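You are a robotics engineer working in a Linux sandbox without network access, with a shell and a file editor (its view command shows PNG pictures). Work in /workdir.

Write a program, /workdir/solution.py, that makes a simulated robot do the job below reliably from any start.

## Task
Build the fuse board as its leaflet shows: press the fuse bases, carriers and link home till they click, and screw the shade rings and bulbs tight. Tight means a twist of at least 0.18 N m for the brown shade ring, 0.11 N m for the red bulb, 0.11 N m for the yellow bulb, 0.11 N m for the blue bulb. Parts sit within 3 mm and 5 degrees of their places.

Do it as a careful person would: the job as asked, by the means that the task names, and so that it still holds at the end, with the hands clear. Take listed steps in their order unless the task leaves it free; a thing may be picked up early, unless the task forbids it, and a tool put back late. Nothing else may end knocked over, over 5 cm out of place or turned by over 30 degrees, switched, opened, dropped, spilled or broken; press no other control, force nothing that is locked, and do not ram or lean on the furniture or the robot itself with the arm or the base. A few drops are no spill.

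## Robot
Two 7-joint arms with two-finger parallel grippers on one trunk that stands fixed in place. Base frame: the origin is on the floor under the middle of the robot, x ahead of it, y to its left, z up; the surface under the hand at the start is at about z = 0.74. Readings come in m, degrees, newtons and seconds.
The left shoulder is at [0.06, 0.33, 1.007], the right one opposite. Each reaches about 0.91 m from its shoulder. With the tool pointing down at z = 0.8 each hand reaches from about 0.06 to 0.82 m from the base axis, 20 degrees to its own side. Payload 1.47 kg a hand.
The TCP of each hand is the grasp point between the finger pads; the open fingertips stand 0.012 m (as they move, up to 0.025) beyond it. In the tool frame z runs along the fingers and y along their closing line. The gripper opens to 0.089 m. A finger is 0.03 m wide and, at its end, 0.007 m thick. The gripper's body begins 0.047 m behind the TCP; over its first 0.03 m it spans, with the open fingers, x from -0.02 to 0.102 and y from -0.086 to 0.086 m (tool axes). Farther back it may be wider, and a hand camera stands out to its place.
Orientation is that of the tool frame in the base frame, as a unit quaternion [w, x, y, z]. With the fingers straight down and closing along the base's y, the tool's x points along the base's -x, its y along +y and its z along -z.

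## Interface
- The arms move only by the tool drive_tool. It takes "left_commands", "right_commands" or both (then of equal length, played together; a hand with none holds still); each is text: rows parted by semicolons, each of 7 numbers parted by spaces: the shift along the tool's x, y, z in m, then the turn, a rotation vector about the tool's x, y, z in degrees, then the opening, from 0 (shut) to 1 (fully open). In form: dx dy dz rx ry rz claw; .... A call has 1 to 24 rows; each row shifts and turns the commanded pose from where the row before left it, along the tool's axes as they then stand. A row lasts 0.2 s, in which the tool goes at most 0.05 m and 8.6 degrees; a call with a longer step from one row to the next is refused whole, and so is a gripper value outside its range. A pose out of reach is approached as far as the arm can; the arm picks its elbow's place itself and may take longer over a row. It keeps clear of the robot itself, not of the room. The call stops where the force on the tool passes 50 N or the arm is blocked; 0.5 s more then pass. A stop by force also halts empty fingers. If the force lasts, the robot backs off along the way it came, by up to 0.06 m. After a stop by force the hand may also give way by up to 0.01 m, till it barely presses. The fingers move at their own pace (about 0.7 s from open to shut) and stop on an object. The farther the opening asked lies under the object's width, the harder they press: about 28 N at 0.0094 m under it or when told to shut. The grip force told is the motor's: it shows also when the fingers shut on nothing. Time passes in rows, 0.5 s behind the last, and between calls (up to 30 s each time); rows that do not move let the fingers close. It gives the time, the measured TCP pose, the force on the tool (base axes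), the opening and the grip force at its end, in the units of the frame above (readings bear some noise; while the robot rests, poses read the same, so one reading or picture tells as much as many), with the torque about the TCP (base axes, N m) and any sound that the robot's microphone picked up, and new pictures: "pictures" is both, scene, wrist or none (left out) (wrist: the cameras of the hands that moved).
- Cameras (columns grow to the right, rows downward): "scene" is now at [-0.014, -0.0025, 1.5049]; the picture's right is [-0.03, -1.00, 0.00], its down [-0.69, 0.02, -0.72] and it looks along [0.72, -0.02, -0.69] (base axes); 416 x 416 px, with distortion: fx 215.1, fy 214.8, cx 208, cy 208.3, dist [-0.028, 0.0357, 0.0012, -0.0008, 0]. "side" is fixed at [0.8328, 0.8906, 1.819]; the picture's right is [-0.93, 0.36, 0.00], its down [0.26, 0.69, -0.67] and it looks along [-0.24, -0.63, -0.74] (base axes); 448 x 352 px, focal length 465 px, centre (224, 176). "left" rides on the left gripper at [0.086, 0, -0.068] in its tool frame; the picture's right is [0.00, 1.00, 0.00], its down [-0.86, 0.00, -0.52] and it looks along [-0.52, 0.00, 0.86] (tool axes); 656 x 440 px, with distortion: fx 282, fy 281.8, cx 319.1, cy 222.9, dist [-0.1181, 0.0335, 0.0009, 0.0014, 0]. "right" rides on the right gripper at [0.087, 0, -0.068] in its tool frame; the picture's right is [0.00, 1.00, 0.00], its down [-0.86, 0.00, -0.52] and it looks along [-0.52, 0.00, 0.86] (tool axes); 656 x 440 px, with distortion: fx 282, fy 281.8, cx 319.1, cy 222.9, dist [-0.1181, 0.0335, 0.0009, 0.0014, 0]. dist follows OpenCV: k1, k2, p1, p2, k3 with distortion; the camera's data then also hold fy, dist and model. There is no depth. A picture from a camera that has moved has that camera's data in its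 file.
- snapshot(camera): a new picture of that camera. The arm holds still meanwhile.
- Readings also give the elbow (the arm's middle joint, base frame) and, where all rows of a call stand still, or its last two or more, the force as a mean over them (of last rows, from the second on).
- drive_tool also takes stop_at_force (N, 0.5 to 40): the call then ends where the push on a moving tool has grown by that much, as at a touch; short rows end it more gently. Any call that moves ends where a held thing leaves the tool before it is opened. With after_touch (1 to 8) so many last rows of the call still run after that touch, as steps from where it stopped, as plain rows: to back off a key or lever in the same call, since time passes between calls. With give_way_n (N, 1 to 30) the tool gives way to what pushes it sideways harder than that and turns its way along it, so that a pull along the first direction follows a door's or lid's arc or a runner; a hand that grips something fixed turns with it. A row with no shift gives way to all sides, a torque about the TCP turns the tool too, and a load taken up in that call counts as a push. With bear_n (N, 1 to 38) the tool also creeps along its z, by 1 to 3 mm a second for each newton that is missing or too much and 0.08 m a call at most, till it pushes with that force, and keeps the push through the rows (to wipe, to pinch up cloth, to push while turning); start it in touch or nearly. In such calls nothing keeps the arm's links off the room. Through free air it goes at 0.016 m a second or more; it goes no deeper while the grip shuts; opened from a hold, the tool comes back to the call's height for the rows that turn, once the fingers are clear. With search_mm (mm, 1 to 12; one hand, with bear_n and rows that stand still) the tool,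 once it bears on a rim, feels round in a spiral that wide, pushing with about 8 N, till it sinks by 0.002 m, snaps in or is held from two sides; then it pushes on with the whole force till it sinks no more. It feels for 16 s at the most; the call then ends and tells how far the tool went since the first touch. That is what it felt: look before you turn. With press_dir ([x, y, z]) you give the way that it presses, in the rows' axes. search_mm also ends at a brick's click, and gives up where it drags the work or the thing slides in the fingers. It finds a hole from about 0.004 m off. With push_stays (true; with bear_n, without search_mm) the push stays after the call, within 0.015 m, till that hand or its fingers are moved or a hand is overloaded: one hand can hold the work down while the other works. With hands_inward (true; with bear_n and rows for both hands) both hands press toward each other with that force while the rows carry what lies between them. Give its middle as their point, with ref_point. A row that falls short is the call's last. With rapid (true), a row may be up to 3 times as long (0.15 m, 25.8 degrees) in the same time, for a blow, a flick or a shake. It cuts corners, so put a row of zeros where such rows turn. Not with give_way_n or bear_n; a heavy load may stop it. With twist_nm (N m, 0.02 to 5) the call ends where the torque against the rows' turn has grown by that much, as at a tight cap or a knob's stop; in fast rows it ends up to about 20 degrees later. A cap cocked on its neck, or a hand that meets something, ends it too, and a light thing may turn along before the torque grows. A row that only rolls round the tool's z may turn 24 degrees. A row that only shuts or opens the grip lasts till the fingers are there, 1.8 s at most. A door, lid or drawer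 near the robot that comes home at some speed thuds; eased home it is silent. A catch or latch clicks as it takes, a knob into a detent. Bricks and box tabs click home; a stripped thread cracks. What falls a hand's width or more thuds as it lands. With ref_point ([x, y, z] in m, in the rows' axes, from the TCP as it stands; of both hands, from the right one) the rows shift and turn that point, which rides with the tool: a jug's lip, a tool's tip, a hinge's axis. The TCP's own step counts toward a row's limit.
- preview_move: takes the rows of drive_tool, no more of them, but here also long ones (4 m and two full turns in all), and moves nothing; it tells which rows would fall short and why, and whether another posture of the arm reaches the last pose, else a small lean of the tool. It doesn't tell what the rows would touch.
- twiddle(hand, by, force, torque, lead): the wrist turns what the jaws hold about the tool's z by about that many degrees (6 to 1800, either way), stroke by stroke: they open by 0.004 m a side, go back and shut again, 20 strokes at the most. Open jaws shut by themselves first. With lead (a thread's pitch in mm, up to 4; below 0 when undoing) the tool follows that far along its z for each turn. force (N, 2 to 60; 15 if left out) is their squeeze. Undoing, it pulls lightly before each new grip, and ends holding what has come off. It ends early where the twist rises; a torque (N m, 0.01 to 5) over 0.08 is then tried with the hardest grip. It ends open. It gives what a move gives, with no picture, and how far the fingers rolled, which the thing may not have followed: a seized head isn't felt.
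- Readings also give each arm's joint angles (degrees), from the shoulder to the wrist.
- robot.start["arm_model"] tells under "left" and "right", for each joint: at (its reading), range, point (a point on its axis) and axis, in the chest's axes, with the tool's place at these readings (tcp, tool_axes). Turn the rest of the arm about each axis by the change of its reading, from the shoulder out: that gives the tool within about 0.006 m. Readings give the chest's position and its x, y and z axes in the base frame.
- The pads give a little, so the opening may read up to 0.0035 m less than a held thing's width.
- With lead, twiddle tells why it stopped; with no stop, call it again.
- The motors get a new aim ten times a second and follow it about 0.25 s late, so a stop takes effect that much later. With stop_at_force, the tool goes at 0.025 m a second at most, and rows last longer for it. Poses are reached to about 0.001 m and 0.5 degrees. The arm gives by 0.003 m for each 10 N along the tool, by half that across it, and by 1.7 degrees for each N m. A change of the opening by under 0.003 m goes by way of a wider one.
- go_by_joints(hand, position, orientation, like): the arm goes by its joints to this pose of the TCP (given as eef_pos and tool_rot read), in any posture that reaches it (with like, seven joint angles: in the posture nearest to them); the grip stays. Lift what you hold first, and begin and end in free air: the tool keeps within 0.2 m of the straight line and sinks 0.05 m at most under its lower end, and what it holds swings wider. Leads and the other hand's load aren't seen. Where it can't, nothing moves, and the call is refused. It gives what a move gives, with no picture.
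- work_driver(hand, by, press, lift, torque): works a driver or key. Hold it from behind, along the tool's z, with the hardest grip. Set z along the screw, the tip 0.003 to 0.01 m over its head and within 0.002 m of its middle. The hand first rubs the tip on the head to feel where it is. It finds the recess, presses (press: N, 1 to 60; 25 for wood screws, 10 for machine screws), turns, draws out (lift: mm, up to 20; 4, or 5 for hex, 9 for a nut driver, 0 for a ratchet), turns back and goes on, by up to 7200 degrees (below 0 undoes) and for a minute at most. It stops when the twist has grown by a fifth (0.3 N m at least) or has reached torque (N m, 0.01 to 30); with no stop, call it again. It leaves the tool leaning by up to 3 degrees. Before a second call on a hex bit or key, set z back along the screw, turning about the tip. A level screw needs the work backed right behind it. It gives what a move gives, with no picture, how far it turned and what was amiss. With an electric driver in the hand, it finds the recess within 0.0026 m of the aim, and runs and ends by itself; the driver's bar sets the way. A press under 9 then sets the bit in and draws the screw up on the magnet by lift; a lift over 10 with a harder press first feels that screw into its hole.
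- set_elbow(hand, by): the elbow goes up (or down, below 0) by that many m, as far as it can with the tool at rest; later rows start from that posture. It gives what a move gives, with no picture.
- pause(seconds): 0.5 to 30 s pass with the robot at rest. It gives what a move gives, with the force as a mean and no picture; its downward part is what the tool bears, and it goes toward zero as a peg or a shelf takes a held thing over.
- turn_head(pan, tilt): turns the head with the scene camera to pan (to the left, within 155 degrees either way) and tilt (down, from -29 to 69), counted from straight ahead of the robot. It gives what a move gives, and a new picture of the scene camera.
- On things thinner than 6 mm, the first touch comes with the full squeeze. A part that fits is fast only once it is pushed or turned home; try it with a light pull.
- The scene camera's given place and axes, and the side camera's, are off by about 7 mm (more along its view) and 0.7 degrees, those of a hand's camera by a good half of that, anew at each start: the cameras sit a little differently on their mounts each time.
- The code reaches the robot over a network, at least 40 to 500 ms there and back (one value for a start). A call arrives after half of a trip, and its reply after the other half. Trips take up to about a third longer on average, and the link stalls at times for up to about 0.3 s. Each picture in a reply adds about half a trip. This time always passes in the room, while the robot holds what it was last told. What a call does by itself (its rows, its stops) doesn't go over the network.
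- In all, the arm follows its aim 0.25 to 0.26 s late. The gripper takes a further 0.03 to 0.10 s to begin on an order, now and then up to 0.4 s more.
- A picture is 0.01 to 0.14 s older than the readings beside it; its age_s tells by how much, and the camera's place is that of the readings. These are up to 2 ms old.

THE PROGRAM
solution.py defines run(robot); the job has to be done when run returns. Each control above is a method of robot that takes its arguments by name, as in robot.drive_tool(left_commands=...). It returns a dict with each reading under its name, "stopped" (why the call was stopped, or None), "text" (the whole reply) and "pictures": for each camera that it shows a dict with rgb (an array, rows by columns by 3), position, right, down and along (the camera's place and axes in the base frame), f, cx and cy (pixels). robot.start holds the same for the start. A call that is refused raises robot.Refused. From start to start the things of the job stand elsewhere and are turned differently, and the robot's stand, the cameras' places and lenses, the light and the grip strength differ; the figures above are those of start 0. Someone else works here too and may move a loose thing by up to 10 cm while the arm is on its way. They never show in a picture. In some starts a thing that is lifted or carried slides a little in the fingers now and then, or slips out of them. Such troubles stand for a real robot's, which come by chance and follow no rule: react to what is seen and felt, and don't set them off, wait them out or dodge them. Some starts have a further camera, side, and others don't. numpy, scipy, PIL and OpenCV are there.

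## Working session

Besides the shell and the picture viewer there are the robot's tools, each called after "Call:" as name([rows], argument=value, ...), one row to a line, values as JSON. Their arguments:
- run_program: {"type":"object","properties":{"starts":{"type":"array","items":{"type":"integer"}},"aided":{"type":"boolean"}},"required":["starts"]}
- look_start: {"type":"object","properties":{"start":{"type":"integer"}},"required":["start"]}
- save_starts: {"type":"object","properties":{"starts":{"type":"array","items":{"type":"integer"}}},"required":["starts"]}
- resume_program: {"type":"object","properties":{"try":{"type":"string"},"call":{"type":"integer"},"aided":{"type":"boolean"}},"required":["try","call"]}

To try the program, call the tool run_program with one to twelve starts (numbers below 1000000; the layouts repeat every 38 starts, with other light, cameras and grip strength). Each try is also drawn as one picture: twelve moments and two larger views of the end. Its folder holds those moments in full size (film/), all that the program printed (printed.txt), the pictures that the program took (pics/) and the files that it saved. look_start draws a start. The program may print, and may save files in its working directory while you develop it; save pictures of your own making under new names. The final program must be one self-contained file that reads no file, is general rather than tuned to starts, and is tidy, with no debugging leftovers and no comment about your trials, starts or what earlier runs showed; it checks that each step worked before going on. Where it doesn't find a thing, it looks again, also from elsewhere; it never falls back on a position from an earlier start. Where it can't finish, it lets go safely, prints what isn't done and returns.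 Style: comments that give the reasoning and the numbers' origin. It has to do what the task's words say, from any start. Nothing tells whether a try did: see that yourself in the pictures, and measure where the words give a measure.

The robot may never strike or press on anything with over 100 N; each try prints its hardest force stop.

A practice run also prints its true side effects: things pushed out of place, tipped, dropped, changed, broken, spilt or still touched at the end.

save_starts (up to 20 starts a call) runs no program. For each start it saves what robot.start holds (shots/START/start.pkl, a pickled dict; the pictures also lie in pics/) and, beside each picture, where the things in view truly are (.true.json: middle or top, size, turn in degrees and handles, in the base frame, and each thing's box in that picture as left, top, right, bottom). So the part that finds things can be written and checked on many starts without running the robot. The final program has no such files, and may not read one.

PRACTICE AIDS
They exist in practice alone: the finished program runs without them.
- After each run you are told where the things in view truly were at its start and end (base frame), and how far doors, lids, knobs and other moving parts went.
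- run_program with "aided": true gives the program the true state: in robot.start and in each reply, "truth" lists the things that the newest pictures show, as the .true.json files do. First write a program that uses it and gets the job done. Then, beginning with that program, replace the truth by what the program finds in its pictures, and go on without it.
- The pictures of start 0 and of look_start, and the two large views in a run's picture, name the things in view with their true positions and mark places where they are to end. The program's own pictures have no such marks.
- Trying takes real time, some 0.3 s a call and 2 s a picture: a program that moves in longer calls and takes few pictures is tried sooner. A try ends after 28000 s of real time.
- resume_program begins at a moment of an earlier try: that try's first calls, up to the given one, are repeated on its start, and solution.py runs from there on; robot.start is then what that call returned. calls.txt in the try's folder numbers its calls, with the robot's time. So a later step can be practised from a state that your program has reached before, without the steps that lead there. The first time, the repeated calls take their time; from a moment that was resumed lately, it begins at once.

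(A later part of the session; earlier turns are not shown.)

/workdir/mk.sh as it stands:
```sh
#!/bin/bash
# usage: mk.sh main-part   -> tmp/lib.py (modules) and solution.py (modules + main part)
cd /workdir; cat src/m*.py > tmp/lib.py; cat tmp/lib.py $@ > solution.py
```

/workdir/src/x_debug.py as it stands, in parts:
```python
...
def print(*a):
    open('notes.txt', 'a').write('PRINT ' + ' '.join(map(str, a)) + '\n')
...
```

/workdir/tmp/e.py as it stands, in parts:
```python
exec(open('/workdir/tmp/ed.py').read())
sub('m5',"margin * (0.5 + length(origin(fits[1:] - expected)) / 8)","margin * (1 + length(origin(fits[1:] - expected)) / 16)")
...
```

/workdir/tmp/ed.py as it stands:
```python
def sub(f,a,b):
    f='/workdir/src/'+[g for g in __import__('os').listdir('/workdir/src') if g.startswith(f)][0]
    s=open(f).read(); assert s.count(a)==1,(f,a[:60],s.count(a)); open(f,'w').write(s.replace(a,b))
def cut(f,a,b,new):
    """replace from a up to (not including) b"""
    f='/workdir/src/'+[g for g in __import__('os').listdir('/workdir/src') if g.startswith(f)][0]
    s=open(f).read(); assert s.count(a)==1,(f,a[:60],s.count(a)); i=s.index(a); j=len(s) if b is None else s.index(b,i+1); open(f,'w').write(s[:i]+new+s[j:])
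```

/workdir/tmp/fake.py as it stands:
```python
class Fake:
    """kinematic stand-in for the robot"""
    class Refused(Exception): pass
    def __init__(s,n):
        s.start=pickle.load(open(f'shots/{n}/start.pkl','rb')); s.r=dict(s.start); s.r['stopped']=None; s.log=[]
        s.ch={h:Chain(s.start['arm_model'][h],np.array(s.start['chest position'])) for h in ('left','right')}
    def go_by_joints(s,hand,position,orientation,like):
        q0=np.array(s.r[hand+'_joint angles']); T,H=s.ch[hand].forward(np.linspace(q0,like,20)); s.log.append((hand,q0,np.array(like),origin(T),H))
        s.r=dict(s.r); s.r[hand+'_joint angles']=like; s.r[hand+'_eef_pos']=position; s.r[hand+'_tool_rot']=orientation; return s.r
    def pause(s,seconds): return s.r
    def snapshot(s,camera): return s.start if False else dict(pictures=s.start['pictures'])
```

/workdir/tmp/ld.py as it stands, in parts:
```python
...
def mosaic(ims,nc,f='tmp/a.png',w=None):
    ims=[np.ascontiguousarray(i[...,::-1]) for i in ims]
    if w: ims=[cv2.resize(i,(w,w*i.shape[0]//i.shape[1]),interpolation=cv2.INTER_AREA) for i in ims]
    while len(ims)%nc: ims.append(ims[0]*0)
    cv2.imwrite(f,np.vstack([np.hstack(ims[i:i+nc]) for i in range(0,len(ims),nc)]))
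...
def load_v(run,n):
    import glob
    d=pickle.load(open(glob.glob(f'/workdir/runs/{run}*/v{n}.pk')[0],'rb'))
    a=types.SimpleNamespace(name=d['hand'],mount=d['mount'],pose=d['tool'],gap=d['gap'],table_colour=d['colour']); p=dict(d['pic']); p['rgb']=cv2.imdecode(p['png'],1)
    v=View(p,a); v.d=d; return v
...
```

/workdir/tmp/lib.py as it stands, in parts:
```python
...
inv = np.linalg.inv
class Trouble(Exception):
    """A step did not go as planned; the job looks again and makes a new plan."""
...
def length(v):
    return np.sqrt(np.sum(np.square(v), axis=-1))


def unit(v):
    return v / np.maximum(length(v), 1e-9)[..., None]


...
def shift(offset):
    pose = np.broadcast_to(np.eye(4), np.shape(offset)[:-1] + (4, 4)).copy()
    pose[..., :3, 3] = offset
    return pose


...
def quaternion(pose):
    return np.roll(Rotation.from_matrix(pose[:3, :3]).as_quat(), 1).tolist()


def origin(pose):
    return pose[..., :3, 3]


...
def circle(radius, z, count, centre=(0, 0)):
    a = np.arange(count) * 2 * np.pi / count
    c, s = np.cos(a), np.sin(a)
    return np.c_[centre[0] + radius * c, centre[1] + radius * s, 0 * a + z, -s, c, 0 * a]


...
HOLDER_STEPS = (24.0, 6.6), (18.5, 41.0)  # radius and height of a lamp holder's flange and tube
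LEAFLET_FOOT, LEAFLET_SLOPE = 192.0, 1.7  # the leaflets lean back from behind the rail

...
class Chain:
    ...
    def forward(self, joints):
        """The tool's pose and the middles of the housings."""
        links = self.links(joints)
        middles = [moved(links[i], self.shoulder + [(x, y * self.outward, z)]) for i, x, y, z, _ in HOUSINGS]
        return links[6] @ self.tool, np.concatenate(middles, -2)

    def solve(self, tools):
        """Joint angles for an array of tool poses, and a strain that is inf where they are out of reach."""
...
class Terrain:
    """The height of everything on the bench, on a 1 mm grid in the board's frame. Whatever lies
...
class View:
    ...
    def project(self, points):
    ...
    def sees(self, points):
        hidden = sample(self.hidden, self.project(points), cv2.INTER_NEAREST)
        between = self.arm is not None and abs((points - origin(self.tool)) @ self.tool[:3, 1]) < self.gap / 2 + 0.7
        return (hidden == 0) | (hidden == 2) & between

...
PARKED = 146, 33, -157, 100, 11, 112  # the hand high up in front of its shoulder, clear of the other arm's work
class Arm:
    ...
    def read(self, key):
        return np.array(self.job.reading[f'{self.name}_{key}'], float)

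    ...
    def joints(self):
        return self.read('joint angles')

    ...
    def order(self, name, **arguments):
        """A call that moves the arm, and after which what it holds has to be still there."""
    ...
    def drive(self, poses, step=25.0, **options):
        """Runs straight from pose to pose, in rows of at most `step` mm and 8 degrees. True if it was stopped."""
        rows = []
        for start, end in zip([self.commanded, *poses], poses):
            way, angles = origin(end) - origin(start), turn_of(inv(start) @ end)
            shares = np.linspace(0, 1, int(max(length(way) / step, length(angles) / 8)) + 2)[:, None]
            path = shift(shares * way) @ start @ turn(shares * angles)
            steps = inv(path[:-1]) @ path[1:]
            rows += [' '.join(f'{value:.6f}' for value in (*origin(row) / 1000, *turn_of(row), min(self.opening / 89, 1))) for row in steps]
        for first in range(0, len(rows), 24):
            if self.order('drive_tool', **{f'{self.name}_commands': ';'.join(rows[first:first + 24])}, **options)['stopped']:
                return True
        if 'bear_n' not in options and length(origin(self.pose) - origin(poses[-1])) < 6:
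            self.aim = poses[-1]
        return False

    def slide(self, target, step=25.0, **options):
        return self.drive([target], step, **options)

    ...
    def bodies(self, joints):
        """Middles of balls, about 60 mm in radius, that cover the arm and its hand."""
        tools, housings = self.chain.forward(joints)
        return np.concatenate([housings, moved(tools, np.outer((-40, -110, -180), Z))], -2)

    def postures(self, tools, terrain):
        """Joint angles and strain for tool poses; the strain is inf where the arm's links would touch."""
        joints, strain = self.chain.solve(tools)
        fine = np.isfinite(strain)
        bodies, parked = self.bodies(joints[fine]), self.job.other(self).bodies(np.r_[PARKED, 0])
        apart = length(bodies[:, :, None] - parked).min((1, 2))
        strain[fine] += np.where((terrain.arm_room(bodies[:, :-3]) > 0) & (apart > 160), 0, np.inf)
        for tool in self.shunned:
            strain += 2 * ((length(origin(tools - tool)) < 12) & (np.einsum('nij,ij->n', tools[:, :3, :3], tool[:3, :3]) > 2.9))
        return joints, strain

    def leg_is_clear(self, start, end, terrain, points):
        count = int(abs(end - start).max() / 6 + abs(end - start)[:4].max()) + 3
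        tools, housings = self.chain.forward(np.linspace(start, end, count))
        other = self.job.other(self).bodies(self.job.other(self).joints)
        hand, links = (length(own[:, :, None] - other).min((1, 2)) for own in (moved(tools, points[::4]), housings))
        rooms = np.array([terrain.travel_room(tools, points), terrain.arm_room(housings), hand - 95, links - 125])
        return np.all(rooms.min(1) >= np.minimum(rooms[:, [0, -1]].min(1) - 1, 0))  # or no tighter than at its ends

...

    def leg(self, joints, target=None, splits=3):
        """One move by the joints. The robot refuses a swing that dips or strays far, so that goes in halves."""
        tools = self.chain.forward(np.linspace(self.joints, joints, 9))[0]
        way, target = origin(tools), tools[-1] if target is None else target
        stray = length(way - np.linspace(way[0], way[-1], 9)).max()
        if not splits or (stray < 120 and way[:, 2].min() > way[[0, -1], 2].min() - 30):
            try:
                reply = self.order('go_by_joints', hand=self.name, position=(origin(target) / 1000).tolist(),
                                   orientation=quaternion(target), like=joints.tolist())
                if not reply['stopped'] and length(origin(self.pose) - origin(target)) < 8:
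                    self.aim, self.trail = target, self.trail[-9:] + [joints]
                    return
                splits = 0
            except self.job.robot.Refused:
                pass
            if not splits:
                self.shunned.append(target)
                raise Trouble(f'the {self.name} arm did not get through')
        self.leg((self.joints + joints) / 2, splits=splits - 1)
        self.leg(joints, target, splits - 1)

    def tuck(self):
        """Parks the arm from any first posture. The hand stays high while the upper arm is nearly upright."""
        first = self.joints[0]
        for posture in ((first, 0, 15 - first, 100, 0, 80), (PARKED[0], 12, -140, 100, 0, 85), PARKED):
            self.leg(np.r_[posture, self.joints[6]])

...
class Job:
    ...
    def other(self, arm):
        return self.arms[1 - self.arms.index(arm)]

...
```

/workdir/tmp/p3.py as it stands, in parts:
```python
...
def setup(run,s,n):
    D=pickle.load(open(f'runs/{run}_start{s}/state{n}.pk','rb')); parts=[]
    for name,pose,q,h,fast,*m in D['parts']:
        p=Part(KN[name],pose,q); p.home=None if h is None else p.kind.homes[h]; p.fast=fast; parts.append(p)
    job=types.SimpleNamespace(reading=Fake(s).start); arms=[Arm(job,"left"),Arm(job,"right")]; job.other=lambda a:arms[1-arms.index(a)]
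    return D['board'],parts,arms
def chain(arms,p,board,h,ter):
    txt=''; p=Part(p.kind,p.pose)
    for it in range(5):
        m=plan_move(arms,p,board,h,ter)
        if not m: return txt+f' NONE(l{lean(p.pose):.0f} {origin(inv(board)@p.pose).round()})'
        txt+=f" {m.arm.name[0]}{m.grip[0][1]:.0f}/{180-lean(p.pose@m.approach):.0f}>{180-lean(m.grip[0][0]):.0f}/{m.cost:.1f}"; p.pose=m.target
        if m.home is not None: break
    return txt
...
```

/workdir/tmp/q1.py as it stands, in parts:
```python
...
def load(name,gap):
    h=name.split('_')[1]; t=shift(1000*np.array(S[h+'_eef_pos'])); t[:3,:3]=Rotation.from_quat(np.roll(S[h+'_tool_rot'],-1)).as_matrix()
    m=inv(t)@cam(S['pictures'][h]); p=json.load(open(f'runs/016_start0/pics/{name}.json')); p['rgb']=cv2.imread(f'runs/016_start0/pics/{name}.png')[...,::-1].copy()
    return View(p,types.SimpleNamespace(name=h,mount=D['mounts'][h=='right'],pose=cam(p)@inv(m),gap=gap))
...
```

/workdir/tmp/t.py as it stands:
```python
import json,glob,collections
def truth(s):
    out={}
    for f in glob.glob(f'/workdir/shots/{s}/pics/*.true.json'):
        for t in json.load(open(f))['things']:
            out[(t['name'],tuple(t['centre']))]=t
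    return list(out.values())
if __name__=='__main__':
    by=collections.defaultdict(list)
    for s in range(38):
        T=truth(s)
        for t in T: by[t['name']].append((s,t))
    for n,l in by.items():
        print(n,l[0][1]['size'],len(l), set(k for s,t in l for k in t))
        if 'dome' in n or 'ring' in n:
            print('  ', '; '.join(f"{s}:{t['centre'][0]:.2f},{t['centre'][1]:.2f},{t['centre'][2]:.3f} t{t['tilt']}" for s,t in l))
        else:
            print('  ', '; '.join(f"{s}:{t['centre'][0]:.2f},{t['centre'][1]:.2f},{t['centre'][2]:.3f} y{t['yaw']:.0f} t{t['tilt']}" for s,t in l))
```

```bash
cd /workdir; grep -n "move red bulb" runs/025_start17/notes.txt | head -1; sed -n '/move red bulb/,$p' runs/025_start17/notes.txt | cut -c1-170 | head -70; echo ......; sed -n '/move yellow bulb/,$p' runs/025_start20/notes.txt | grep -vE "twists|board" | cut -c1-170 | head -50; grep "red bulb" runs/025_start20/notes.txt | head -3
```

```text
197:1117 move red bulb right 44.00 20.00 20.00 False 0.79 0.00
1117 move red bulb right 44.00 20.00 20.00 False 0.79 0.00
1123 confirm 0.68 (1.77 0.02)
1126 gap -0.30
1131 grip 0.63 [-1.72 -0.1  -3.44] [ -0.31 -20.53  -0.18]
1135 grip 0.68 [-0.32  0.09  0.06] [0.25 0.34 0.21]
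1137 lowered [ 0.16 -0.07 11.42] [ 0.2 -0.7  0.8]
1138 searched [-0.54  0.23 11.42] False
PRINT Trying again: the red bulb did not go in
1139 replan False 4.32
1142 grip 0.69 [-0.06 -0.01  0.03] [-0.02  0.04 -0.02]
1144 lowered [-1.66  2.4  12.25] [ 0.3 -0.4  0.4]
1145 searched [-3.96  8.5   6.85] False
PRINT Trying again: the red bulb did not go in
1146 replan True 5.91
1150 grip 0.75 [-2.77 -0.03 -1.14] [ -0.09 -10.83  -0.09]
1153 grip 0.76 [ 0.04 -0.    0.07] [-0.01 -0.13 -0.01]
1155 down [ 0.17  0.24 -3.17]
1157 move red bulb left 44.00 0.00 0.00 False 0.01 0.00
1157 REFUSED go_by_joints it found no way there; nothing moved
1157 REFUSED go_by_joints it found no way there; nothing moved
1157 REFUSED go_by_joints it found no way there; nothing moved
1157 REFUSED go_by_joints it found no way there; nothing moved
PRINT Trying again: the right arm did not get through
1157 move red bulb left 44.00 0.00 0.00 False 0.01 0.00
1157 REFUSED go_by_joints it found no way there; nothing moved
1157 REFUSED go_by_joints it found no way there; nothing moved
1157 REFUSED go_by_joints it found no way there; nothing moved
1157 REFUSED go_by_joints it found no way there; nothing moved
PRINT Trying again: the right arm did not get through
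1157 move red bulb left 44.00 0.00 0.00 False 0.01 0.00
1157 REFUSED go_by_joints it found no way there; nothing moved
1157 REFUSED go_by_joints it found no way there; nothing moved
1157 REFUSED go_by_joints it found no way there; nothing moved
1157 REFUSED go_by_joints it found no way there; nothing moved
PRINT Trying again: the right arm did not get through
1157 move red bulb left 44.00 0.00 0.00 False 0.01 0.00
1157 REFUSED go_by_joints it found no way there; nothing moved
1157 REFUSED go_by_joints it found no way there; nothing moved
1157 REFUSED go_by_joints it found no way there; nothing moved
1157 REFUSED go_by_joints it found no way there; nothing moved
PRINT Trying again: the right arm did not get through
1157 move red bulb left 44.00 0.00 0.00 False 0.01 0.00
1157 REFUSED go_by_joints it found no way there; nothing moved
1157 REFUSED go_by_joints it found no way there; nothing moved
1157 REFUSED go_by_joints it found no way there; nothing moved
1157 REFUSED go_by_joints it found no way there; nothing moved
PRINT Trying again: the right arm did not get through
1157 move red bulb left 44.00 0.00 0.00 False 0.01 0.00
1157 REFUSED go_by_joints it found no way there; nothing moved
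1157 REFUSED go_by_joints it found no way there; nothing moved
1157 REFUSED go_by_joints it found no way there; nothing moved
1157 REFUSED go_by_joints it found no way there; nothing moved
PRINT Trying again: the right arm did not get through
1157 move red bulb left 44.00 0.00 0.00 False 0.01 0.00
1157 REFUSED go_by_joints it found no way there; nothing moved
1157 REFUSED go_by_joints it found no way there; nothing moved
1157 REFUSED go_by_joints it found no way there; nothing moved
1157 REFUSED go_by_joints it found no way there; nothing moved
PRINT Trying again: the right arm did not get through
1157 move red bulb left 44.00 0.00 0.00 False 0.01 0.00
1157 REFUSED go_by_joints it found no way there; nothing moved
1157 REFUSED go_by_joints it found no way there; nothing moved
1157 REFUSED go_by_joints it found no way there; nothing moved
1157 REFUSED go_by_joints it found no way there; nothing moved
PRINT Trying again: the right arm did not get through
1157 move red bulb left 44.00 0.00 0.00 False 0.01 0.00
1157 REFUSED go_by_joints it found no way there; nothing moved
1157 REFUSED go_by_joints it found no way there; nothing moved
1157 REFUSED go_by_joints it found no way there; nothing moved
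1157 REFUSED go_by_joints it found no way there; nothing moved
......
640 move yellow bulb right 44.00 10.00 10.00 False 0.17 0.00
644 confirm 0.70 (0.33 0.03)
647 gap -0.10
652 grip 0.53 [ 0.39 -0.08  0.04] [ 0.62 -0.22 -0.11]
654 lowered [-0.17  0.18  4.62] [ 0.   0.2 -1.5]
655 searched [-1.37 -0.62 -0.58] False
656 start 10 False 0.05 [-2.1 -3.3 -0.9]
658 strokes left 21 0.00
694 turned 832.50 55.50
699 seat 0.66 [-0.01  0.01  0.59] 0.06
699 move blue bulb right 44.00 1.45 0.00 False 0.01 0.00
705 confirm 0.59 (0.91 0.01)
708 gap 0.40
713 grip 0.45 [ 0.2  -0.01  0.55] [ 1.56 -0.63  0.01]
715 lowered [-0.93 -0.48  0.5 ] [ 0.7 -0.4 -0.9]
716 start 11 False 0.02 [-3.5 -2.6  0.4]
718 strokes right 21 0.00
751 turned 817.50 55.60
755 seat 0.58 [-0.    0.02  0.6 ] 0.12
PRINT Traceback (most recent call last):
  File "solution.py", line 1832, in run
    job.build(); job.withdraw()
    ~~~~~~~~~^^
  File "solution.py", line 1753, in build
    raise Trouble(f'no way was found to finish the {STAGES[stage]}')
<run_path>.Trouble: no way was found to finish the bulbs

PRINT fast 15 calls 1378 cpu 208 MB 350 troubles 1
```

```bash
cd /workdir; echo S17; grep -vE "twists|board|seat|confirm|gap|grip|lowered|pressed|REFUSED|start |strokes|turned" runs/025_start17/notes.txt | cut -c1-150 | sed -n '1,75p' | grep -v "^80 found" ; echo S20; grep -vE "twists|board|seat|confirm|gap|grip|lowered|pressed|REFUSED|start |strokes|turned" runs/025_start20/notes.txt | cut -c1-150 | head -70; ls runs/025_start20/v*.pk | wc -l
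```

```text
S17
80 move large fuse base left 40.00 0.00 0.00 False 0.04 0.00
102 move medium fuse base left 33.00 0.00 0.00 False 0.03 0.00
127 move small fuse base left 56.00 8.51 10.00 False 0.26 0.00
148 move neutral link left 14.00 0.00 0.00 False 0.01 0.00
PRINT Trying again: the fingers did not get hold of the neutral link
219 gone red bulb
219 gone yellow bulb
219 gone blue bulb
219 found yellow bulb 0.71 [ 713.31 -305.61  791.79] 0.00
219 found blue bulb 0.81 [ 502.48 -155.79  789.24] 1.95
219 found red bulb 0.67 [ 742.83 -372.85  775.91] 0.00
269 gone red bulb
269 found red bulb 0.64 [ 742.59 -373.09  775.97] 0.00
269 move large fuse carrier right 14.00 20.15 20.00 False 1.17 0.00
293 move medium fuse carrier left 66.00 22.40 70.00 True 12.94 0.00
308 down [-0.08  0.49  0.2 ]
310 move medium fuse carrier left 14.00 39.61 0.00 False 1.30 0.00
333 move small fuse carrier left 8.00 16.02 90.00 True 16.84 0.00
349 down [ 0.67 -0.31  0.41]
351 move small fuse carrier right 14.00 46.22 0.00 False 1.76 0.00
PRINT Trying again: the small fuse carrier did not go in
372 replan False 3.00
381 searched [3.52 0.52 2.79] True
394 press_home small fuse base False [ 0.09 -0.08 -7.51]
PRINT One picture left out: no place to look from
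442 gone yellow bulb
442 found yellow bulb 0.56 [ 713.48 -306.21  791.8 ] 0.00
492 found neutral link 0.56 [734.77 397.91 769.75] 178.57
492 move neutral link left 22.00 1.43 180.00 True 21.95 0.00
507 down [0.33 0.11 0.36]
621 gone red bulb
621 found red bulb 0.61 [ 742.77 -373.08  775.99] 0.00
PRINT One picture left out: no place to look from
718 found neutral link 0.53 [353.88  55.69 756.87] 177.88
718 move neutral link right 52.00 47.88 130.00 True 15.64 0.00
735 down [-0.06 -0.1  -0.18]
737 move neutral link right 33.80 52.53 50.00 False 6.51 0.00
764 move lamp dome left 57.20 0.00 0.00 False 0.00 0.00
782 searched [-0.01  0.32  0.42] False
789 move lamp dome right 57.20 10.00 10.00 False 0.46 0.00
809 searched [-0.21 -0.31 -0.04] False
816 move lamp dome left 57.20 0.00 0.00 False 0.00 0.00
840 move shade ring right 50.00 20.00 20.00 False 2.05 0.00
944 move shade ring right 50.00 20.00 20.00 False 2.02 0.00
1027 move shade ring right 50.00 10.00 10.00 False 1.34 0.00
1117 move red bulb right 44.00 20.00 20.00 False 0.79 0.00
1138 searched [-0.54  0.23 11.42] False
PRINT Trying again: the red bulb did not go in
1139 replan False 4.32
1145 searched [-3.96  8.5   6.85] False
PRINT Trying again: the red bulb did not go in
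1146 replan True 5.91
1155 down [ 0.17  0.24 -3.17]
1157 move red bulb left 44.00 0.00 0.00 False 0.01 0.00
PRINT Trying again: the right arm did not get through
1157 move red bulb left 44.00 0.00 0.00 False 0.01 0.00
PRINT Trying again: the right arm did not get through
1157 move red bulb left 44.00 0.00 0.00 False 0.01 0.00
PRINT Trying again: the right arm did not get through
S20
80 found large fuse base 0.82 [398.89 127.35 761.7 ] 7.35
80 found yellow bulb 0.78 [ 575.88 -363.34  789.58] 0.00
80 found blue bulb 0.69 [ 654.21 -274.74  789.11] 1.45
80 found medium fuse base 0.77 [546.05 213.15 765.78] 0.00
80 found large fuse carrier 0.89 [700.07 213.37 770.66] 0.00
80 found small fuse base 0.81 [735.97 332.29 763.41] 0.00
80 found medium fuse carrier 0.86 [637.63 355.44 773.24] 0.00
80 found lamp dome 0.74 [ 519.3  -268.68  764.74] 0.00
80 found lamp dome 0.74 [ 442.44 -430.87  752.64] 0.00
80 found lamp dome 0.62 [ 419.74 -333.79  758.61] 14.05
80 found neutral link 0.62 [607.95 290.34 764.49] 48.45
80 found shade ring 0.79 [ 599.29 -197.8   758.76] 0.00
80 found shade ring 0.76 [ 445.04 -188.8   758.53] 0.00
80 found shade ring 0.68 [ 537.01 -456.17  746.92] 0.00
80 found small fuse carrier 0.74 [393.05 327.07 753.  ] 107.51
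130 gone yellow bulb
130 found yellow bulb 0.78 [ 575.82 -363.37  788.99] 0.00
130 move large fuse base left 40.00 7.35 0.00 False 0.08 0.00
153 move medium fuse base left 33.00 0.00 0.00 False 0.03 0.00
170 searched [0.31 0.04 0.32] True
175 move small fuse base left 56.00 0.00 0.00 False 2.79 0.00
PRINT Trying again: the small fuse base is not where it was
192 found small fuse base 0.87 [725.22 360.75 763.23] 0.00
192 move small fuse base left 56.00 0.00 0.00 False 0.01 0.00
208 searched [-0.18  0.66  0.15] True
213 move neutral link left 33.80 18.47 30.00 False 4.18 0.00
229 searched [-0.05 -0.23  1.62] True
234 move large fuse carrier left 14.00 0.00 0.00 False 0.02 0.00
255 move medium fuse carrier left 14.00 0.00 0.00 False 0.02 0.00
277 move small fuse carrier right 52.00 57.51 50.00 True 10.35 0.00
295 down [-0.25  0.12  1.15]
297 move small fuse carrier right 14.00 46.22 0.00 False 1.76 0.00
314 searched [-0.55 -0.05 -0.67] True
320 move lamp dome right 57.20 10.00 10.00 False 0.86 0.00
337 searched [0.25 0.08 0.26] False
344 move lamp dome right 57.20 4.07 10.00 False 0.52 0.00
360 searched [-0.09  2.    0.21] False
366 move lamp dome right 57.20 10.00 10.00 False 0.46 0.00
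382 searched [0.82 0.12 0.42] False
387 move shade ring right 50.00 10.00 10.00 False 1.70 0.00
472 move shade ring left 50.00 0.00 0.00 False 0.67 0.00
555 move shade ring right 50.00 10.00 10.00 False 1.36 0.00
640 move yellow bulb right 44.00 10.00 10.00 False 0.17 0.00
655 searched [-1.37 -0.62 -0.58] False
699 move blue bulb right 44.00 1.45 0.00 False 0.01 0.00
PRINT Traceback (most recent call last):
  File "solution.py", line 1832, in run
    job.build(); job.withdraw()
    ~~~~~~~~~^^
  File "solution.py", line 1753, in build
    raise Trouble(f'no way was found to finish the {STAGES[stage]}')
<run_path>.Trouble: no way was found to finish the bulbs

PRINT fast 15 calls 1378 cpu 208 MB 350 troubles 1
285
```

```bash
cd /workdir; cat tmp/q2.py; grep -n -A1 -E "^(11[2-5][0-9]) " runs/025_start17/replies.txt | cut -c1-300 | grep -v '^--' | sed -e 's/right joints allow a turn about the tool.s z of//' | head -70
```

```text
exec(open('tmp/lib.py').read()); exec(open('tmp/ld.py').read())
K={k.name:k for k in kit()}; ims=[]
for a in sys.argv[1:]:
    run,n,*nm=a.split(':'); v=load_v(run,n); d=v.d
    if d['held']: k=K[d['held'][0]]; pose=v.tool@inv(d['held'][1])
    else:
        ahead=origin(v.tool@shift(65*Z)); name,pose,_=min(d['parts'],key=lambda p:length(origin(p[1])-ahead)); k=K[name]
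    im=zoom(v,k.shape,pose,110,2); cv2.putText(im,a,(4,16),0,0.55,(255,255,0),1); ims.append(im)
    if d['truth']:
        t=min([t for t in d['truth'] if t['name'].endswith(k.name)],key=lambda t:length(1000*np.array(t['centre'])-origin(pose)),default=None)
        if t: print(a,k.name,'true-exp (tool axes)',(1000*np.array(t['centre'])-origin(pose))@v.tool[:3,:3],'tilt',t['tilt'],'exp',lean(pose).round())
mosaic(ims,3)
1508:1120 drive_tool {} time_s: 1939.6 | : [80.0, -350.0]
1509-      way [-0.35 -0.55 -0.37] n 1 err [0.35 0.55 0.37] [ 0.05  0.02 -0.15] F [ 0.1 -0.3 -0.1] T [-0.01  0.    0.04] gap 59.5
1510:1121 go_by_joints {'hand': 'right'} time_s: 1942.8
1511:1122 pause {'seconds': 0.5} time_s: 1943.9
1512:1123 snapshot {'camera': 'right'} taken
1513:1124 drive_tool {} time_s: 1945.3 | : [100.0, -280.0]
1514-      way [-0.52 -2.06 -9.36] n 1 err [ 0.72  0.26 -0.14] [ 0.06 -0.1   0.12] F [-0.4  0.1  0.7] T [0.02 0.03 0.02] gap 59.5
1515:1125 drive_tool {'stop_at_force': 6} time_s: 1948.0 | : [100.0, -280.0]
1516-      way [  0.56 -13.89 -37.44] n 1 err [0.34 0.49 0.44] [ 0.06 -0.1   0.12] F [ 0.1 -0.1  0.7] T [-0.01 -0.01 -0.03] gap 59.5
1517:1126 drive_tool {} time_s: 1949.3 | : [100.0, -280.0]
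1518-      way [-0.34 -0.49 -0.44] n 1 err [0.24 0.39 0.64] [-0.04 -0.04  0.03] F [ 0.5 -0.5  0.1] T [ 0.03  0.01 -0.01] gap 43.7
1519:1127 drive_tool {'stop_at_force': 10} time_s: 1951.4 | : [100.0, -280.0]
1520-      way [-0.24 -0.39 29.36] n 1 err [-1.06  0.19 -0.46] [-0.04 -0.04  0.03] F [-1.  -0.2  0.4] T [-0.02  0.    0.  ] gap 43.7
1521:1128 go_by_joints {'hand': 'right'} time_s: 1952.4
1522:1129 go_by_joints {'hand': 'right'} time_s: 1955.7
1523:1130 pause {'seconds': 0.5} time_s: 1956.8
1524:1131 snapshot {'camera': 'right'} taken
1525:1132 go_by_joints {'hand': 'right'} time_s: 1958.1
1526:1133 go_by_joints {'hand': 'right'} time_s: 1960.0
1527:1134 pause {'seconds': 0.5} time_s: 1961.2
1528:1135 snapshot {'camera': 'right'} taken
1529:1136 drive_tool {'stop_at_force': 4} time_s: 1963.2 | : [260.0, -80.0]
1530-      way [  0.04   0.27 -12.22] n 1 err [-0.04  0.03 -0.28] [-0.07  0.16 -0.1 ] F [-0.9  0.1  0. ] T [0.04 0.05 0.02] gap 43.7
1531:1137 drive_tool {'stop_at_force': 2} time_s: 1965.3 | : [270.0, -80.0] | stopped in row 7 (right hand): the force on the tool changed by as much as was asked; the commanded pose now lies on the row's line, as far along as the tool got
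1532-      way [  0.04  -0.03 -26.12] n 1 err [ 0.16 -0.07 23.92] [-0.07  0.16 -0.1 ] F [ 0.2 -0.7  0.8] T [ 0.04 -0.03  0.02] gap 43.7
1533:1138 drive_tool {'bear_n': 4, 'press_dir': [-0.6444542946709719, 0.0032699194427128764, 0.7646358412388072], 'search_mm': 3} time_s: 1982.6 | : [270.0, -80.0] | the right tool went since the first touch: [-0.0008, 0.0004, 0.0]
1534-      way [0. 0. 0.] n 2 err [-0.7  0.3  0. ] [ 0.23 -0.26  0.94] F [-1.1 -2.9  4.2] T [-0.03  0.02  0.02] gap 43.7
1535:1139 drive_tool {'stop_at_force': 15} time_s: 1984.9 | : [260.0, -80.0]
1536-      way [ 0.54 -0.23 14.98] n 1 err [-2.24  2.33 -3.28] [0.01 0.07 0.38] F [-0.5  0.2  0.3] T [-0.01 -0.06  0.  ] gap 43.7
1537:1140 drive_tool {} time_s: 1996.5 | : [260.0, -80.0]
1538-      way [ 2.24 -2.33  3.28] n 1 err [-2.14  2.33 -3.48] [0.01 0.07 0.38] F [-0.3  0.   0.1] T [-0.01 -0.01 -0.02] gap 43.7
1539:1141 pause {'seconds': 0.5} time_s: 1997.7
1540:1142 snapshot {'camera': 'right'} taken
1541:1143 drive_tool {'stop_at_force': 4} time_s: 1999.8 | : [260.0, -80.0]
1542-      way [ 2.16 -2.3  -8.95] n 1 err [-1.76  2.6  -1.65] [0.23 0.06 0.31] F [-1.6  0.6  3.3] T [ 0.05  0.02 -0.01] gap 43.7
1543:1144 drive_tool {'stop_at_force': 2} time_s: 2001.2 | : [260.0, -80.0] | stopped in row 4 (right hand): the force on the tool changed by as much as was asked; the commanded pose now lies on the row's line, as far along as the tool got
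1544-      way [  1.76  -2.6  -24.75] n 1 err [-1.66  2.4  24.75] [-0.06 -0.07  0.43] F [ 0.3 -0.4  0.4] T [-0.05  0.06  0.02] gap 43.7
1545:1145 drive_tool {'bear_n': 4, 'press_dir': [-0.6440926596172023, -0.0001259070805744722, 0.764947468768049], 'search_mm': 3} time_s: 2008.8 | : [270.0, -80.0] | the right tool went since the first touch: [-0.0024, 0.006, -0.0052] | stopped in row 2
1546-      way [0. 0. 0.] n 2 err [-2.3  6.1 -5.4] [ 2.54 -0.11 -0.39] F [1.2 0.  1.1] T [ 0.06 -0.01  0.  ] gap 43.4
1547:1146 drive_tool {'stop_at_force': 15} time_s: 2011.6 | : [260.0, -90.0]
1548-      way [ 3.96 -8.5  19.55] n 1 err [ 0.64 -0.3  -0.85] [0.3  0.04 0.13] F [ 0.3 -0.1 -1.2] T [ 0.   -0.04 -0.01] gap 43.4
1549:1147 go_by_joints {'hand': 'right'} time_s: 2022.8
1550:1148 go_by_joints {'hand': 'right'} time_s: 2029.2
1551:1149 pause {'seconds': 0.5} time_s: 2030.3
1552:1150 snapshot {'camera': 'right'} taken
1553:1151 drive_tool {} time_s: 2031.8 | : [80.0, -310.0]
1554-      way [-0.58  0.28 -1.01] n 1 err [-0.82  0.02  1.01] [-0.18  0.    0.2 ] F [-0.5  0.3  0.5] T [-0.02 -0.02  0.03] gap 43.4
1555:1152 pause {'seconds': 0.5} time_s: 2032.9
1556:1153 snapshot {'camera': 'right'} taken
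1557:1154 drive_tool {'stop_at_force': 4} time_s: 2035.4 | : [80.0, -320.0]
1558-      way [  0.83   0.36 -25.83] n 1 err [-0.13  0.24 -0.67] [-0.09  0.1   0.2 ] F [-0.6  0.6  0.7] T [ 0.04 -0.02  0.02] gap 43.4
1559:1155 drive_tool {'stop_at_force': 2.5} time_s: 2039.5 | : [80.0, -320.0] | stopped in row 17 (right hand): the force on the tool changed by as much as was asked; the commanded pose now lies on the row's line, as far along as the tool got
1560-      way [  0.13  -0.24 -24.33] n 1 err [ 0.17  0.24 16.83] [-0.04 -0.04  0.26] F [ 0.  -0.7  0.9] T [-0.05 -0.1  -0.02] gap 43.4
1561:1156 drive_tool {} time_s: 2040.6 | : [80.0, -320.0]
1562-      way [0. 0. 0.] n 1 err [ 0.   0.  -0.1] [ 0. -0.  0.] F [0.  0.5 0.9] T [0.01 0.   0.05] gap 51.1
1563:1157 drive_tool {} time_s: 2042.6 | : [0.0, -310.0]
1564-      way [-27.74  27.34  31.35] n 1 err [-0.96 -0.24 -0.85] [ 0. -0.  0.] F [1.3 0.5 0.1] T [-0.02  0.02  0.  ] gap 51.1
```

```bash
cd /workdir; cat > tmp/s1.py <<'E'
exec(open('tmp/lib.py').read()); exec(open('tmp/ld.py').read())
import glob
run=sys.argv[1]; P=np.array(eval(sys.argv[2]),float); lo,hi=int(sys.argv[3]),int(sys.argv[4])
ns=sorted(int(f.split('/v')[1][:-3]) for f in glob.glob(f'runs/{run}/v*.pk')); C=[]
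for n in ns:
    if lo<=n<=hi:
        v=load_v(run,n)
        if v.sees(P[None])[0]: C.append((length(origin(v.camera)-P),n,v))
C.sort(key=lambda c:c[0]); ims=[]
for d,n,v in C[:int(sys.argv[5])]:
    im=v.rgb.copy(); c=v.project(P).astype(int); cv2.circle(im,tuple(c),45,(0,255,0),1); cv2.putText(im,f'{n} {d:.0f}',(4,16),0,0.6,(255,255,0),1); ims.append(im)
mosaic(ims,2)
E
python tmp/s1.py 025_start20 "(773,-439,759)" 0 135 4; ls shots/20/pics
```

```text
000_left.json
000_left.png
000_left.true.json
000_right.json
000_right.png
000_right.true.json
000_scene.json
000_scene.png
000_scene.true.json
000_side.json
000_side.png
000_side.true.json
```

View /workdir/tmp/a.png

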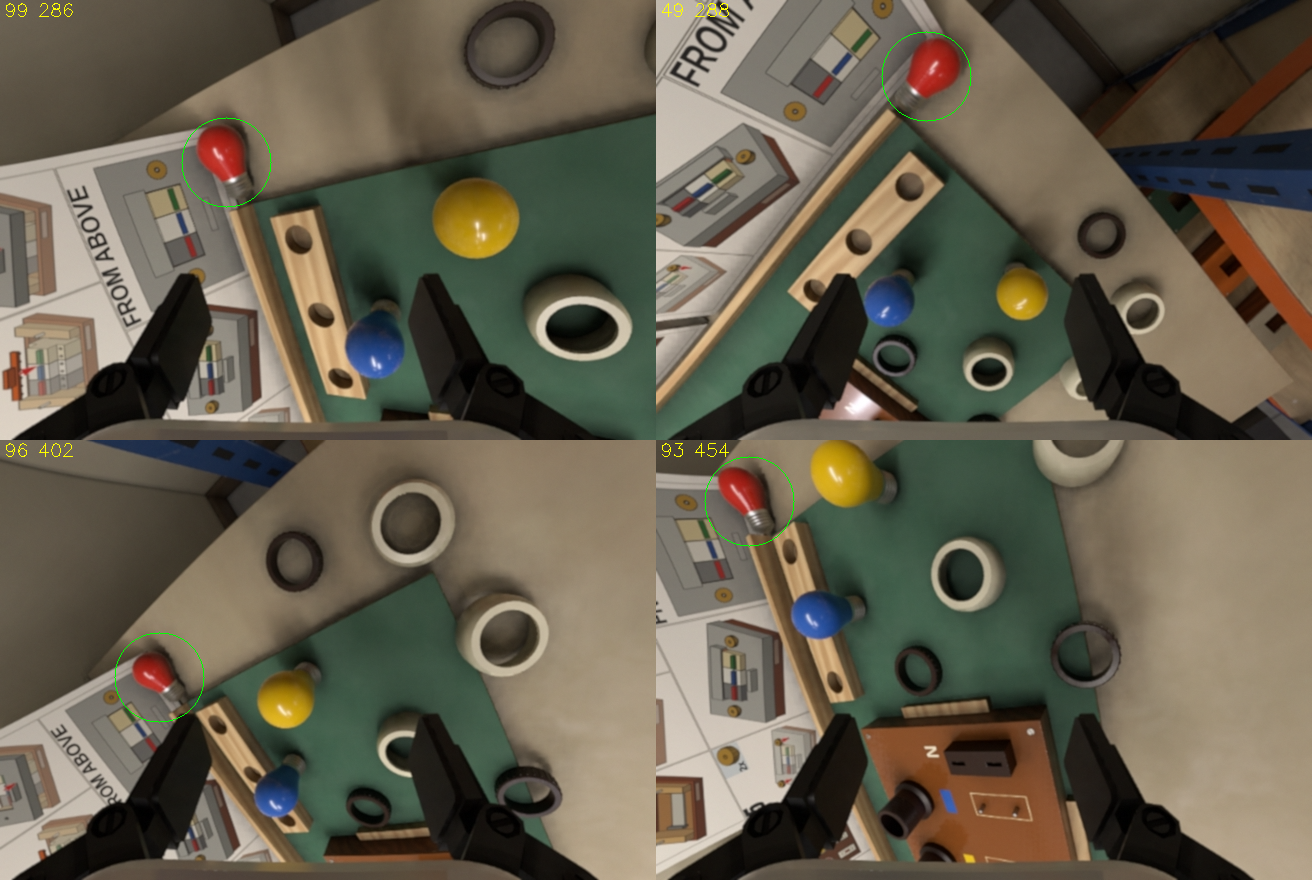

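```bash
cd /workdir; cat > tmp/s2.py <<'E'
exec(open('tmp/lib.py').read()); exec(open('tmp/ld.py').read())
import glob
sift=cv2.SIFT_create(1500); bf=cv2.BFMatcher()
for run in sys.argv[1:]:
    ns=sorted(int(f.split('/v')[1][:-3]) for f in glob.glob(f'runs/{run}/v*.pk')); ns=[n for n in ns if n<=80]
    D=pickle.load(open(sorted(glob.glob(f'runs/{run}/state*.pk'),key=lambda f:int(f.split('state')[1][:-3]))[0],'rb')); B=D['board']; V=[]
    for n in ns:
        v=load_v(run,n); v.arm.mount=D['mounts'][v.arm.name=='right']
        k,d=sift.detectAndCompute(cv2.cvtColor(v.rgb,cv2.COLOR_RGB2GRAY),np.uint8(v.hidden==0))
        lens=np.array([[v.focal[0],0,v.centre[0]],[0,v.focal[1],v.centre[1]],[0,0,1]])
        f=cv2.undistortPointsIter(np.array([p.pt for p in k])[:,None],lens,v.distortion,None,None,(cv2.TERM_CRITERIA_COUNT,20,0))[:,0]
        c=inv(B)@v.camera; V.append((origin(c),unit(np.c_[f,np.ones(len(f))]@c[:3,:3].T),d))
    P=[]
    for (o1,r1,d1),(o2,r2,d2) in itertools.combinations(V,2):
        if not 70<length(o1-o2)<260: continue
        for m,m2 in bf.knnMatch(d1,d2,2):
            if m.distance<0.7*m2.distance:
                a,b=r1[m.queryIdx],r2[m.trainIdx]; t,res,*_=np.linalg.lstsq(np.c_[a,-b],o2-o1,rcond=None)
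                if len(res) and res[0]<0.5 and 0<t[0]<520 and a@b<0.975: P.append(o1+t[0]*a)
    P=np.array(P); P=P[(P[:,0]>192)&(P[:,0]<420)&(P[:,2]>-45)]
    for side in (P[P[:,1]<0],P[P[:,1]>0]):
        w=np.ones(len(side),bool)
        if len(side)<8: continue
        for lim in (20,8,4,3):
            A=np.c_[np.ones(len(side)),side[:,2]+42,side[:,1]]; c=np.linalg.lstsq(A[w],side[w,0],rcond=None)[0]; w=abs(A@c-side[:,0])<lim
        print(run,origin(B).round(),len(side),w.sum(),'foot %.1f slope %.2f dy %.3f'%(c[0],1/c[1],c[2]),side[w].min(0).round(),side[w].max(0).round())
E
python tmp/s2.py 025_start20 025_start15 025_start17 025_start21 024_start4
```

```text
025_start20 [583.   5. 782.] 56 54 foot 203.4 slope 1.75 dy -0.004 [ 222. -293.  -12.] [274.  -5.  80.]
025_start20 [583.   5. 782.] 117 106 foot 203.4 slope 1.75 dy -0.003 [217.   0. -19.] [274. 352.  81.]
025_start15 [633. -45. 782.] 80 69 foot 203.8 slope 1.80 dy 0.004 [ 220. -276.  -14.] [271.  -1.  82.]
025_start15 [633. -45. 782.] 202 188 foot 203.1 slope 1.74 dy 0.002 [221.   3.  -9.] [276. 318.  88.]
025_start17 [583.  55. 782.] 127 125 foot 202.7 slope 1.75 dy -0.002 [ 218. -387.  -12.] [275.  -2.  85.]
025_start17 [583.  55. 782.] 131 118 foot 204.0 slope 1.79 dy 0.004 [217.   0. -19.] [273. 357.  80.]
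025_start21 [633.  55. 782.] 70 62 foot 202.2 slope 1.69 dy -0.002 [ 215. -388.  -22.] [255.  -5.  48.]
025_start21 [633.  55. 782.] 97 91 foot 204.9 slope 1.79 dy -0.004 [225.   1.  -5.] [273. 363.  79.]
024_start4 [583.   5. 781.] 18 17 foot 209.9 slope 2.20 dy 0.011 [ 219. -276.  -13.] [240.  -6.  29.]
024_start4 [583.   5. 781.] 85 78 foot 204.9 slope 1.79 dy -0.005 [213.  11. -25.] [272. 379.  81.]
```

```bash
cd /workdir; cat > tmp/r1.py <<'E'
exec(open('tmp/p3.py').read().split("if __name__")[0])
board,parts,arms=setup('025',17,1117); ter=Terrain(board,parts); R=arms[1]
for n in (1123,1131,1135,1142,1150,1153):
    t=pickle.load(open(f'runs/025_start17/v{n}.pk','rb'))['tool']
    T=np.array([t,shift([0,0,-26])@t]+[shift([0,0,-29])@t@shift(-50*Z)]*(n==1153))
    j,s=R.chain.solve(T); print(n,origin(t).round(),t[:3,2].round(2),s); print(j.round())
E
python tmp/r1.py; ls runs/025_start17/film; sed -n '1140,1160p' runs/025_start17/calls.txt | tr '\n' ';'; python tmp/q2.py 025_start17:1123 025_start17:1131 025_start17:1135 025_start17:1142 025_start17:1150 025_start17:1153
```

```text
1123 [ 740. -347.  848.] [ 0.03 -0.34 -0.94] [0. 0.]
[[ 25.  55. -35.  65.   9.  65.  84.]
 [ 25.  57. -34.  66.   9.  62.  85.]]
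1131 [635. 152. 900.] [ 0.17  0.3  -0.94] [0. 0.]
[[ 58.  53. -35.  62.  42.  57. -40.]
 [ 58.  55. -35.  64.  44.  54. -41.]]
1135 [639. 147. 893.] [ 0.    0.65 -0.76] [0. 0.]
[[ 52.  53. -36.  67.  75.  63. -93.]
 [ 52.  55. -35.  68.  76.  61. -95.]]
1142 [637. 150. 890.] [-0.    0.65 -0.76] [0. 0.]
[[ 52.  54. -35.  67.  74.  63. -93.]
 [ 52.  55. -35.  68.  76.  61. -95.]]
1150 [355. 155. 825.] [ 0.46 -0.46 -0.76] [0. 0.]
[[100.  49. -38.  86.  -9.  70. 117.]
 [ 99.  51. -37.  86.  -9.  67. 119.]]
1153 [354. 155. 824.] [ 0.55 -0.55 -0.63] [0. 0. 0.]
[[ 99.  54. -35.  80. -17.  77. 123.]
 [ 98.  57. -34.  79. -17.  76. 124.]
 [ 99.  58. -34.  71. -16.  83. 123.]]
00_0s.png
01_58s.png
02_107s.png
03_206s.png
04_319s.png
05_530s.png
06_726s.png
07_949s.png
08_1193s.png
09_1466s.png
10_1809s.png
11_2133s.png
1140 1996.5 s drive_tool;1141 1997.7 s pause;1142 1997.9 s snapshot;1143 1999.8 s drive_tool;1144 2001.2 s drive_tool;1145 2008.8 s drive_tool;1146 2011.6 s drive_tool;1147 2022.8 s go_by_joints;1148 2029.2 s go_by_joints;1149 2030.3 s pause;1150 2030.5 s snapshot;1151 2031.8 s drive_tool;1152 2032.9 s pause;1153 2033.1 s snapshot;1154 2035.4 s drive_tool;1155 2039.5 s drive_tool;1156 2040.6 s drive_tool;1157 2042.6 s drive_tool;025_start17:1123 red bulb true-exp (tool axes) [ 0.21  0.77 -1.  ] tilt 0 exp 0.0
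025_start17:1131 red bulb true-exp (tool axes) [ 1.96 -0.3   0.68] tilt 0 exp 0.0
025_start17:1135 red bulb true-exp (tool axes) [ 2.94 -0.22  3.67] tilt 21 exp 0.0
025_start17:1142 red bulb true-exp (tool axes) [ 3.9  -0.09  3.71] tilt 20 exp 0.0
025_start17:1150 red bulb true-exp (tool axes) [ 4.57 -0.36  3.94] tilt 23 exp 0.0
025_start17:1153 red bulb true-exp (tool axes) [6.44 0.11 4.99] tilt 34 exp 0.0
```

View /workdir/tmp/a.png

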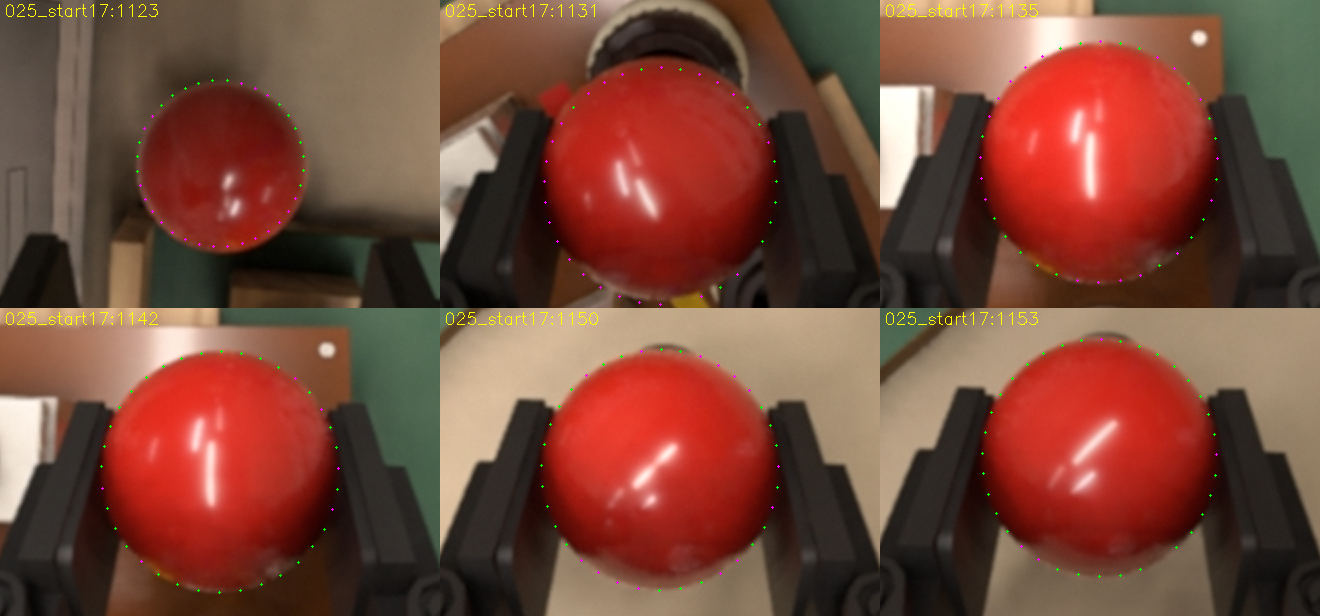

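View /workdir/runs/025_start17/film/11_2133s.png

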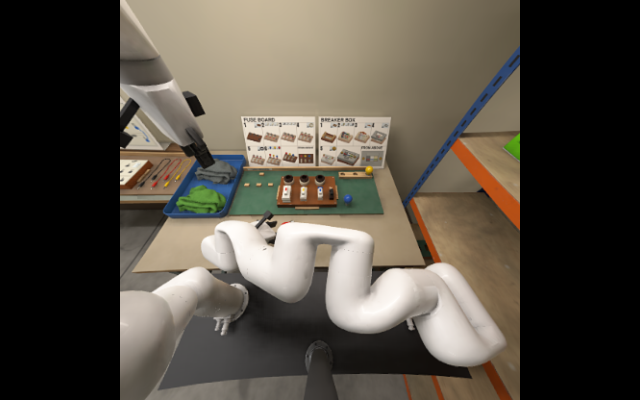

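```bash
cd /workdir; cat > tmp/e1.py <<'E'
exec(open('/workdir/tmp/ed.py').read())
sub('m6', '''    def postures(self, tools, terrain):''', '''    def obstacle(self, joints):
        """The same with the column that the arm stands on."""
        return np.vstack([self.bodies(joints), self.chain.shoulder - np.outer((0, 100, 200), Z)])

    def postures(self, tools, terrain):''')
sub('m6', "self.job.other(self).bodies(np.r_[PARKED, 0])", "self.job.other(self).obstacle(np.r_[PARKED, 0])")
sub('m6', "self.job.other(self).bodies(self.job.other(self).joints)", "self.job.other(self).obstacle(self.job.other(self).joints)")
cut('m6', "    def leg(self", "    def tuck(self", '''    def leg(self, joints, target=None, splits=3):
        """One move by the joints. The robot refuses a swing that dips or strays far, so that goes in halves.
        An eighth of it is short enough to be driven in a straight line, if the robot still refuses."""
        tools = self.chain.forward(np.linspace(self.joints, joints, 9))[0]
        way, target = origin(tools), tools[-1] if target is None else target
        stray, stopped = length(way - np.linspace(way[0], way[-1], 9)).max(), None
        if not splits or (stray < 120 and way[:, 2].min() > way[[0, -1], 2].min() - 30):
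            try:
                stopped = bool(self.order('go_by_joints', hand=self.name, position=(origin(target) / 1000).tolist(),
                                          orientation=quaternion(target), like=joints.tolist())['stopped'])
            except self.job.robot.Refused:
                stopped = None if splits else self.slide(target, stop_at_force=10)
        if stopped is None:
            self.leg((self.joints + joints) / 2, splits=splits - 1)
            return self.leg(joints, target, splits - 1)
        if stopped or length(origin(self.pose - target)) > 8:
            self.shunned.append(target)
            raise Trouble(f'the {self.name} arm did not get through')
        self.aim, self.trail = target, self.trail[-9:] + [joints]

''')
sub('m6', """        if 'bear_n' not in options and length(origin(self.pose) - origin(poses[-1])) < 6:
""", """        give = 2.2 + 0.3 * length(self.read('wrist_force'))  # the arm yields by up to 0.3 mm a newton
        if 'bear_n' not in options and length(origin(self.pose - poses[-1])) < give:
""")
sub('m1', "LEAFLET_FOOT, LEAFLET_SLOPE = 192.0, 1.7", "LEAFLET_FOOT, LEAFLET_SLOPE = 202.5, 1.74")
E
python tmp/e1.py; ./mk.sh src/x_debug.py; sed -n '/^148 move/,/^269 move/p' runs/025_start17/notes.txt; python tmp/s1.py 025_start17 "(735,398,770)" 150 495 6;
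```

```text
148 move neutral link left 14.00 0.00 0.00 False 0.01 0.00
152 confirm 0.50 (0.40 0.17)
155 gap -11.00
PRINT Trying again: the fingers did not get hold of the neutral link
219 board 0.75 [-0.14  0.39  0.  ] 0.01
219 gone red bulb
219 gone yellow bulb
219 gone blue bulb
219 found yellow bulb 0.71 [ 713.31 -305.61  791.79] 0.00
219 found blue bulb 0.81 [ 502.48 -155.79  789.24] 1.95
219 found red bulb 0.67 [ 742.83 -372.85  775.91] 0.00
269 board 0.75 [ 0.09  0.07 -0.  ] 0.00
269 gone red bulb
269 found red bulb 0.64 [ 742.59 -373.09  775.97] 0.00
269 move large fuse carrier right 14.00 20.15 20.00 False 1.17 0.00
```

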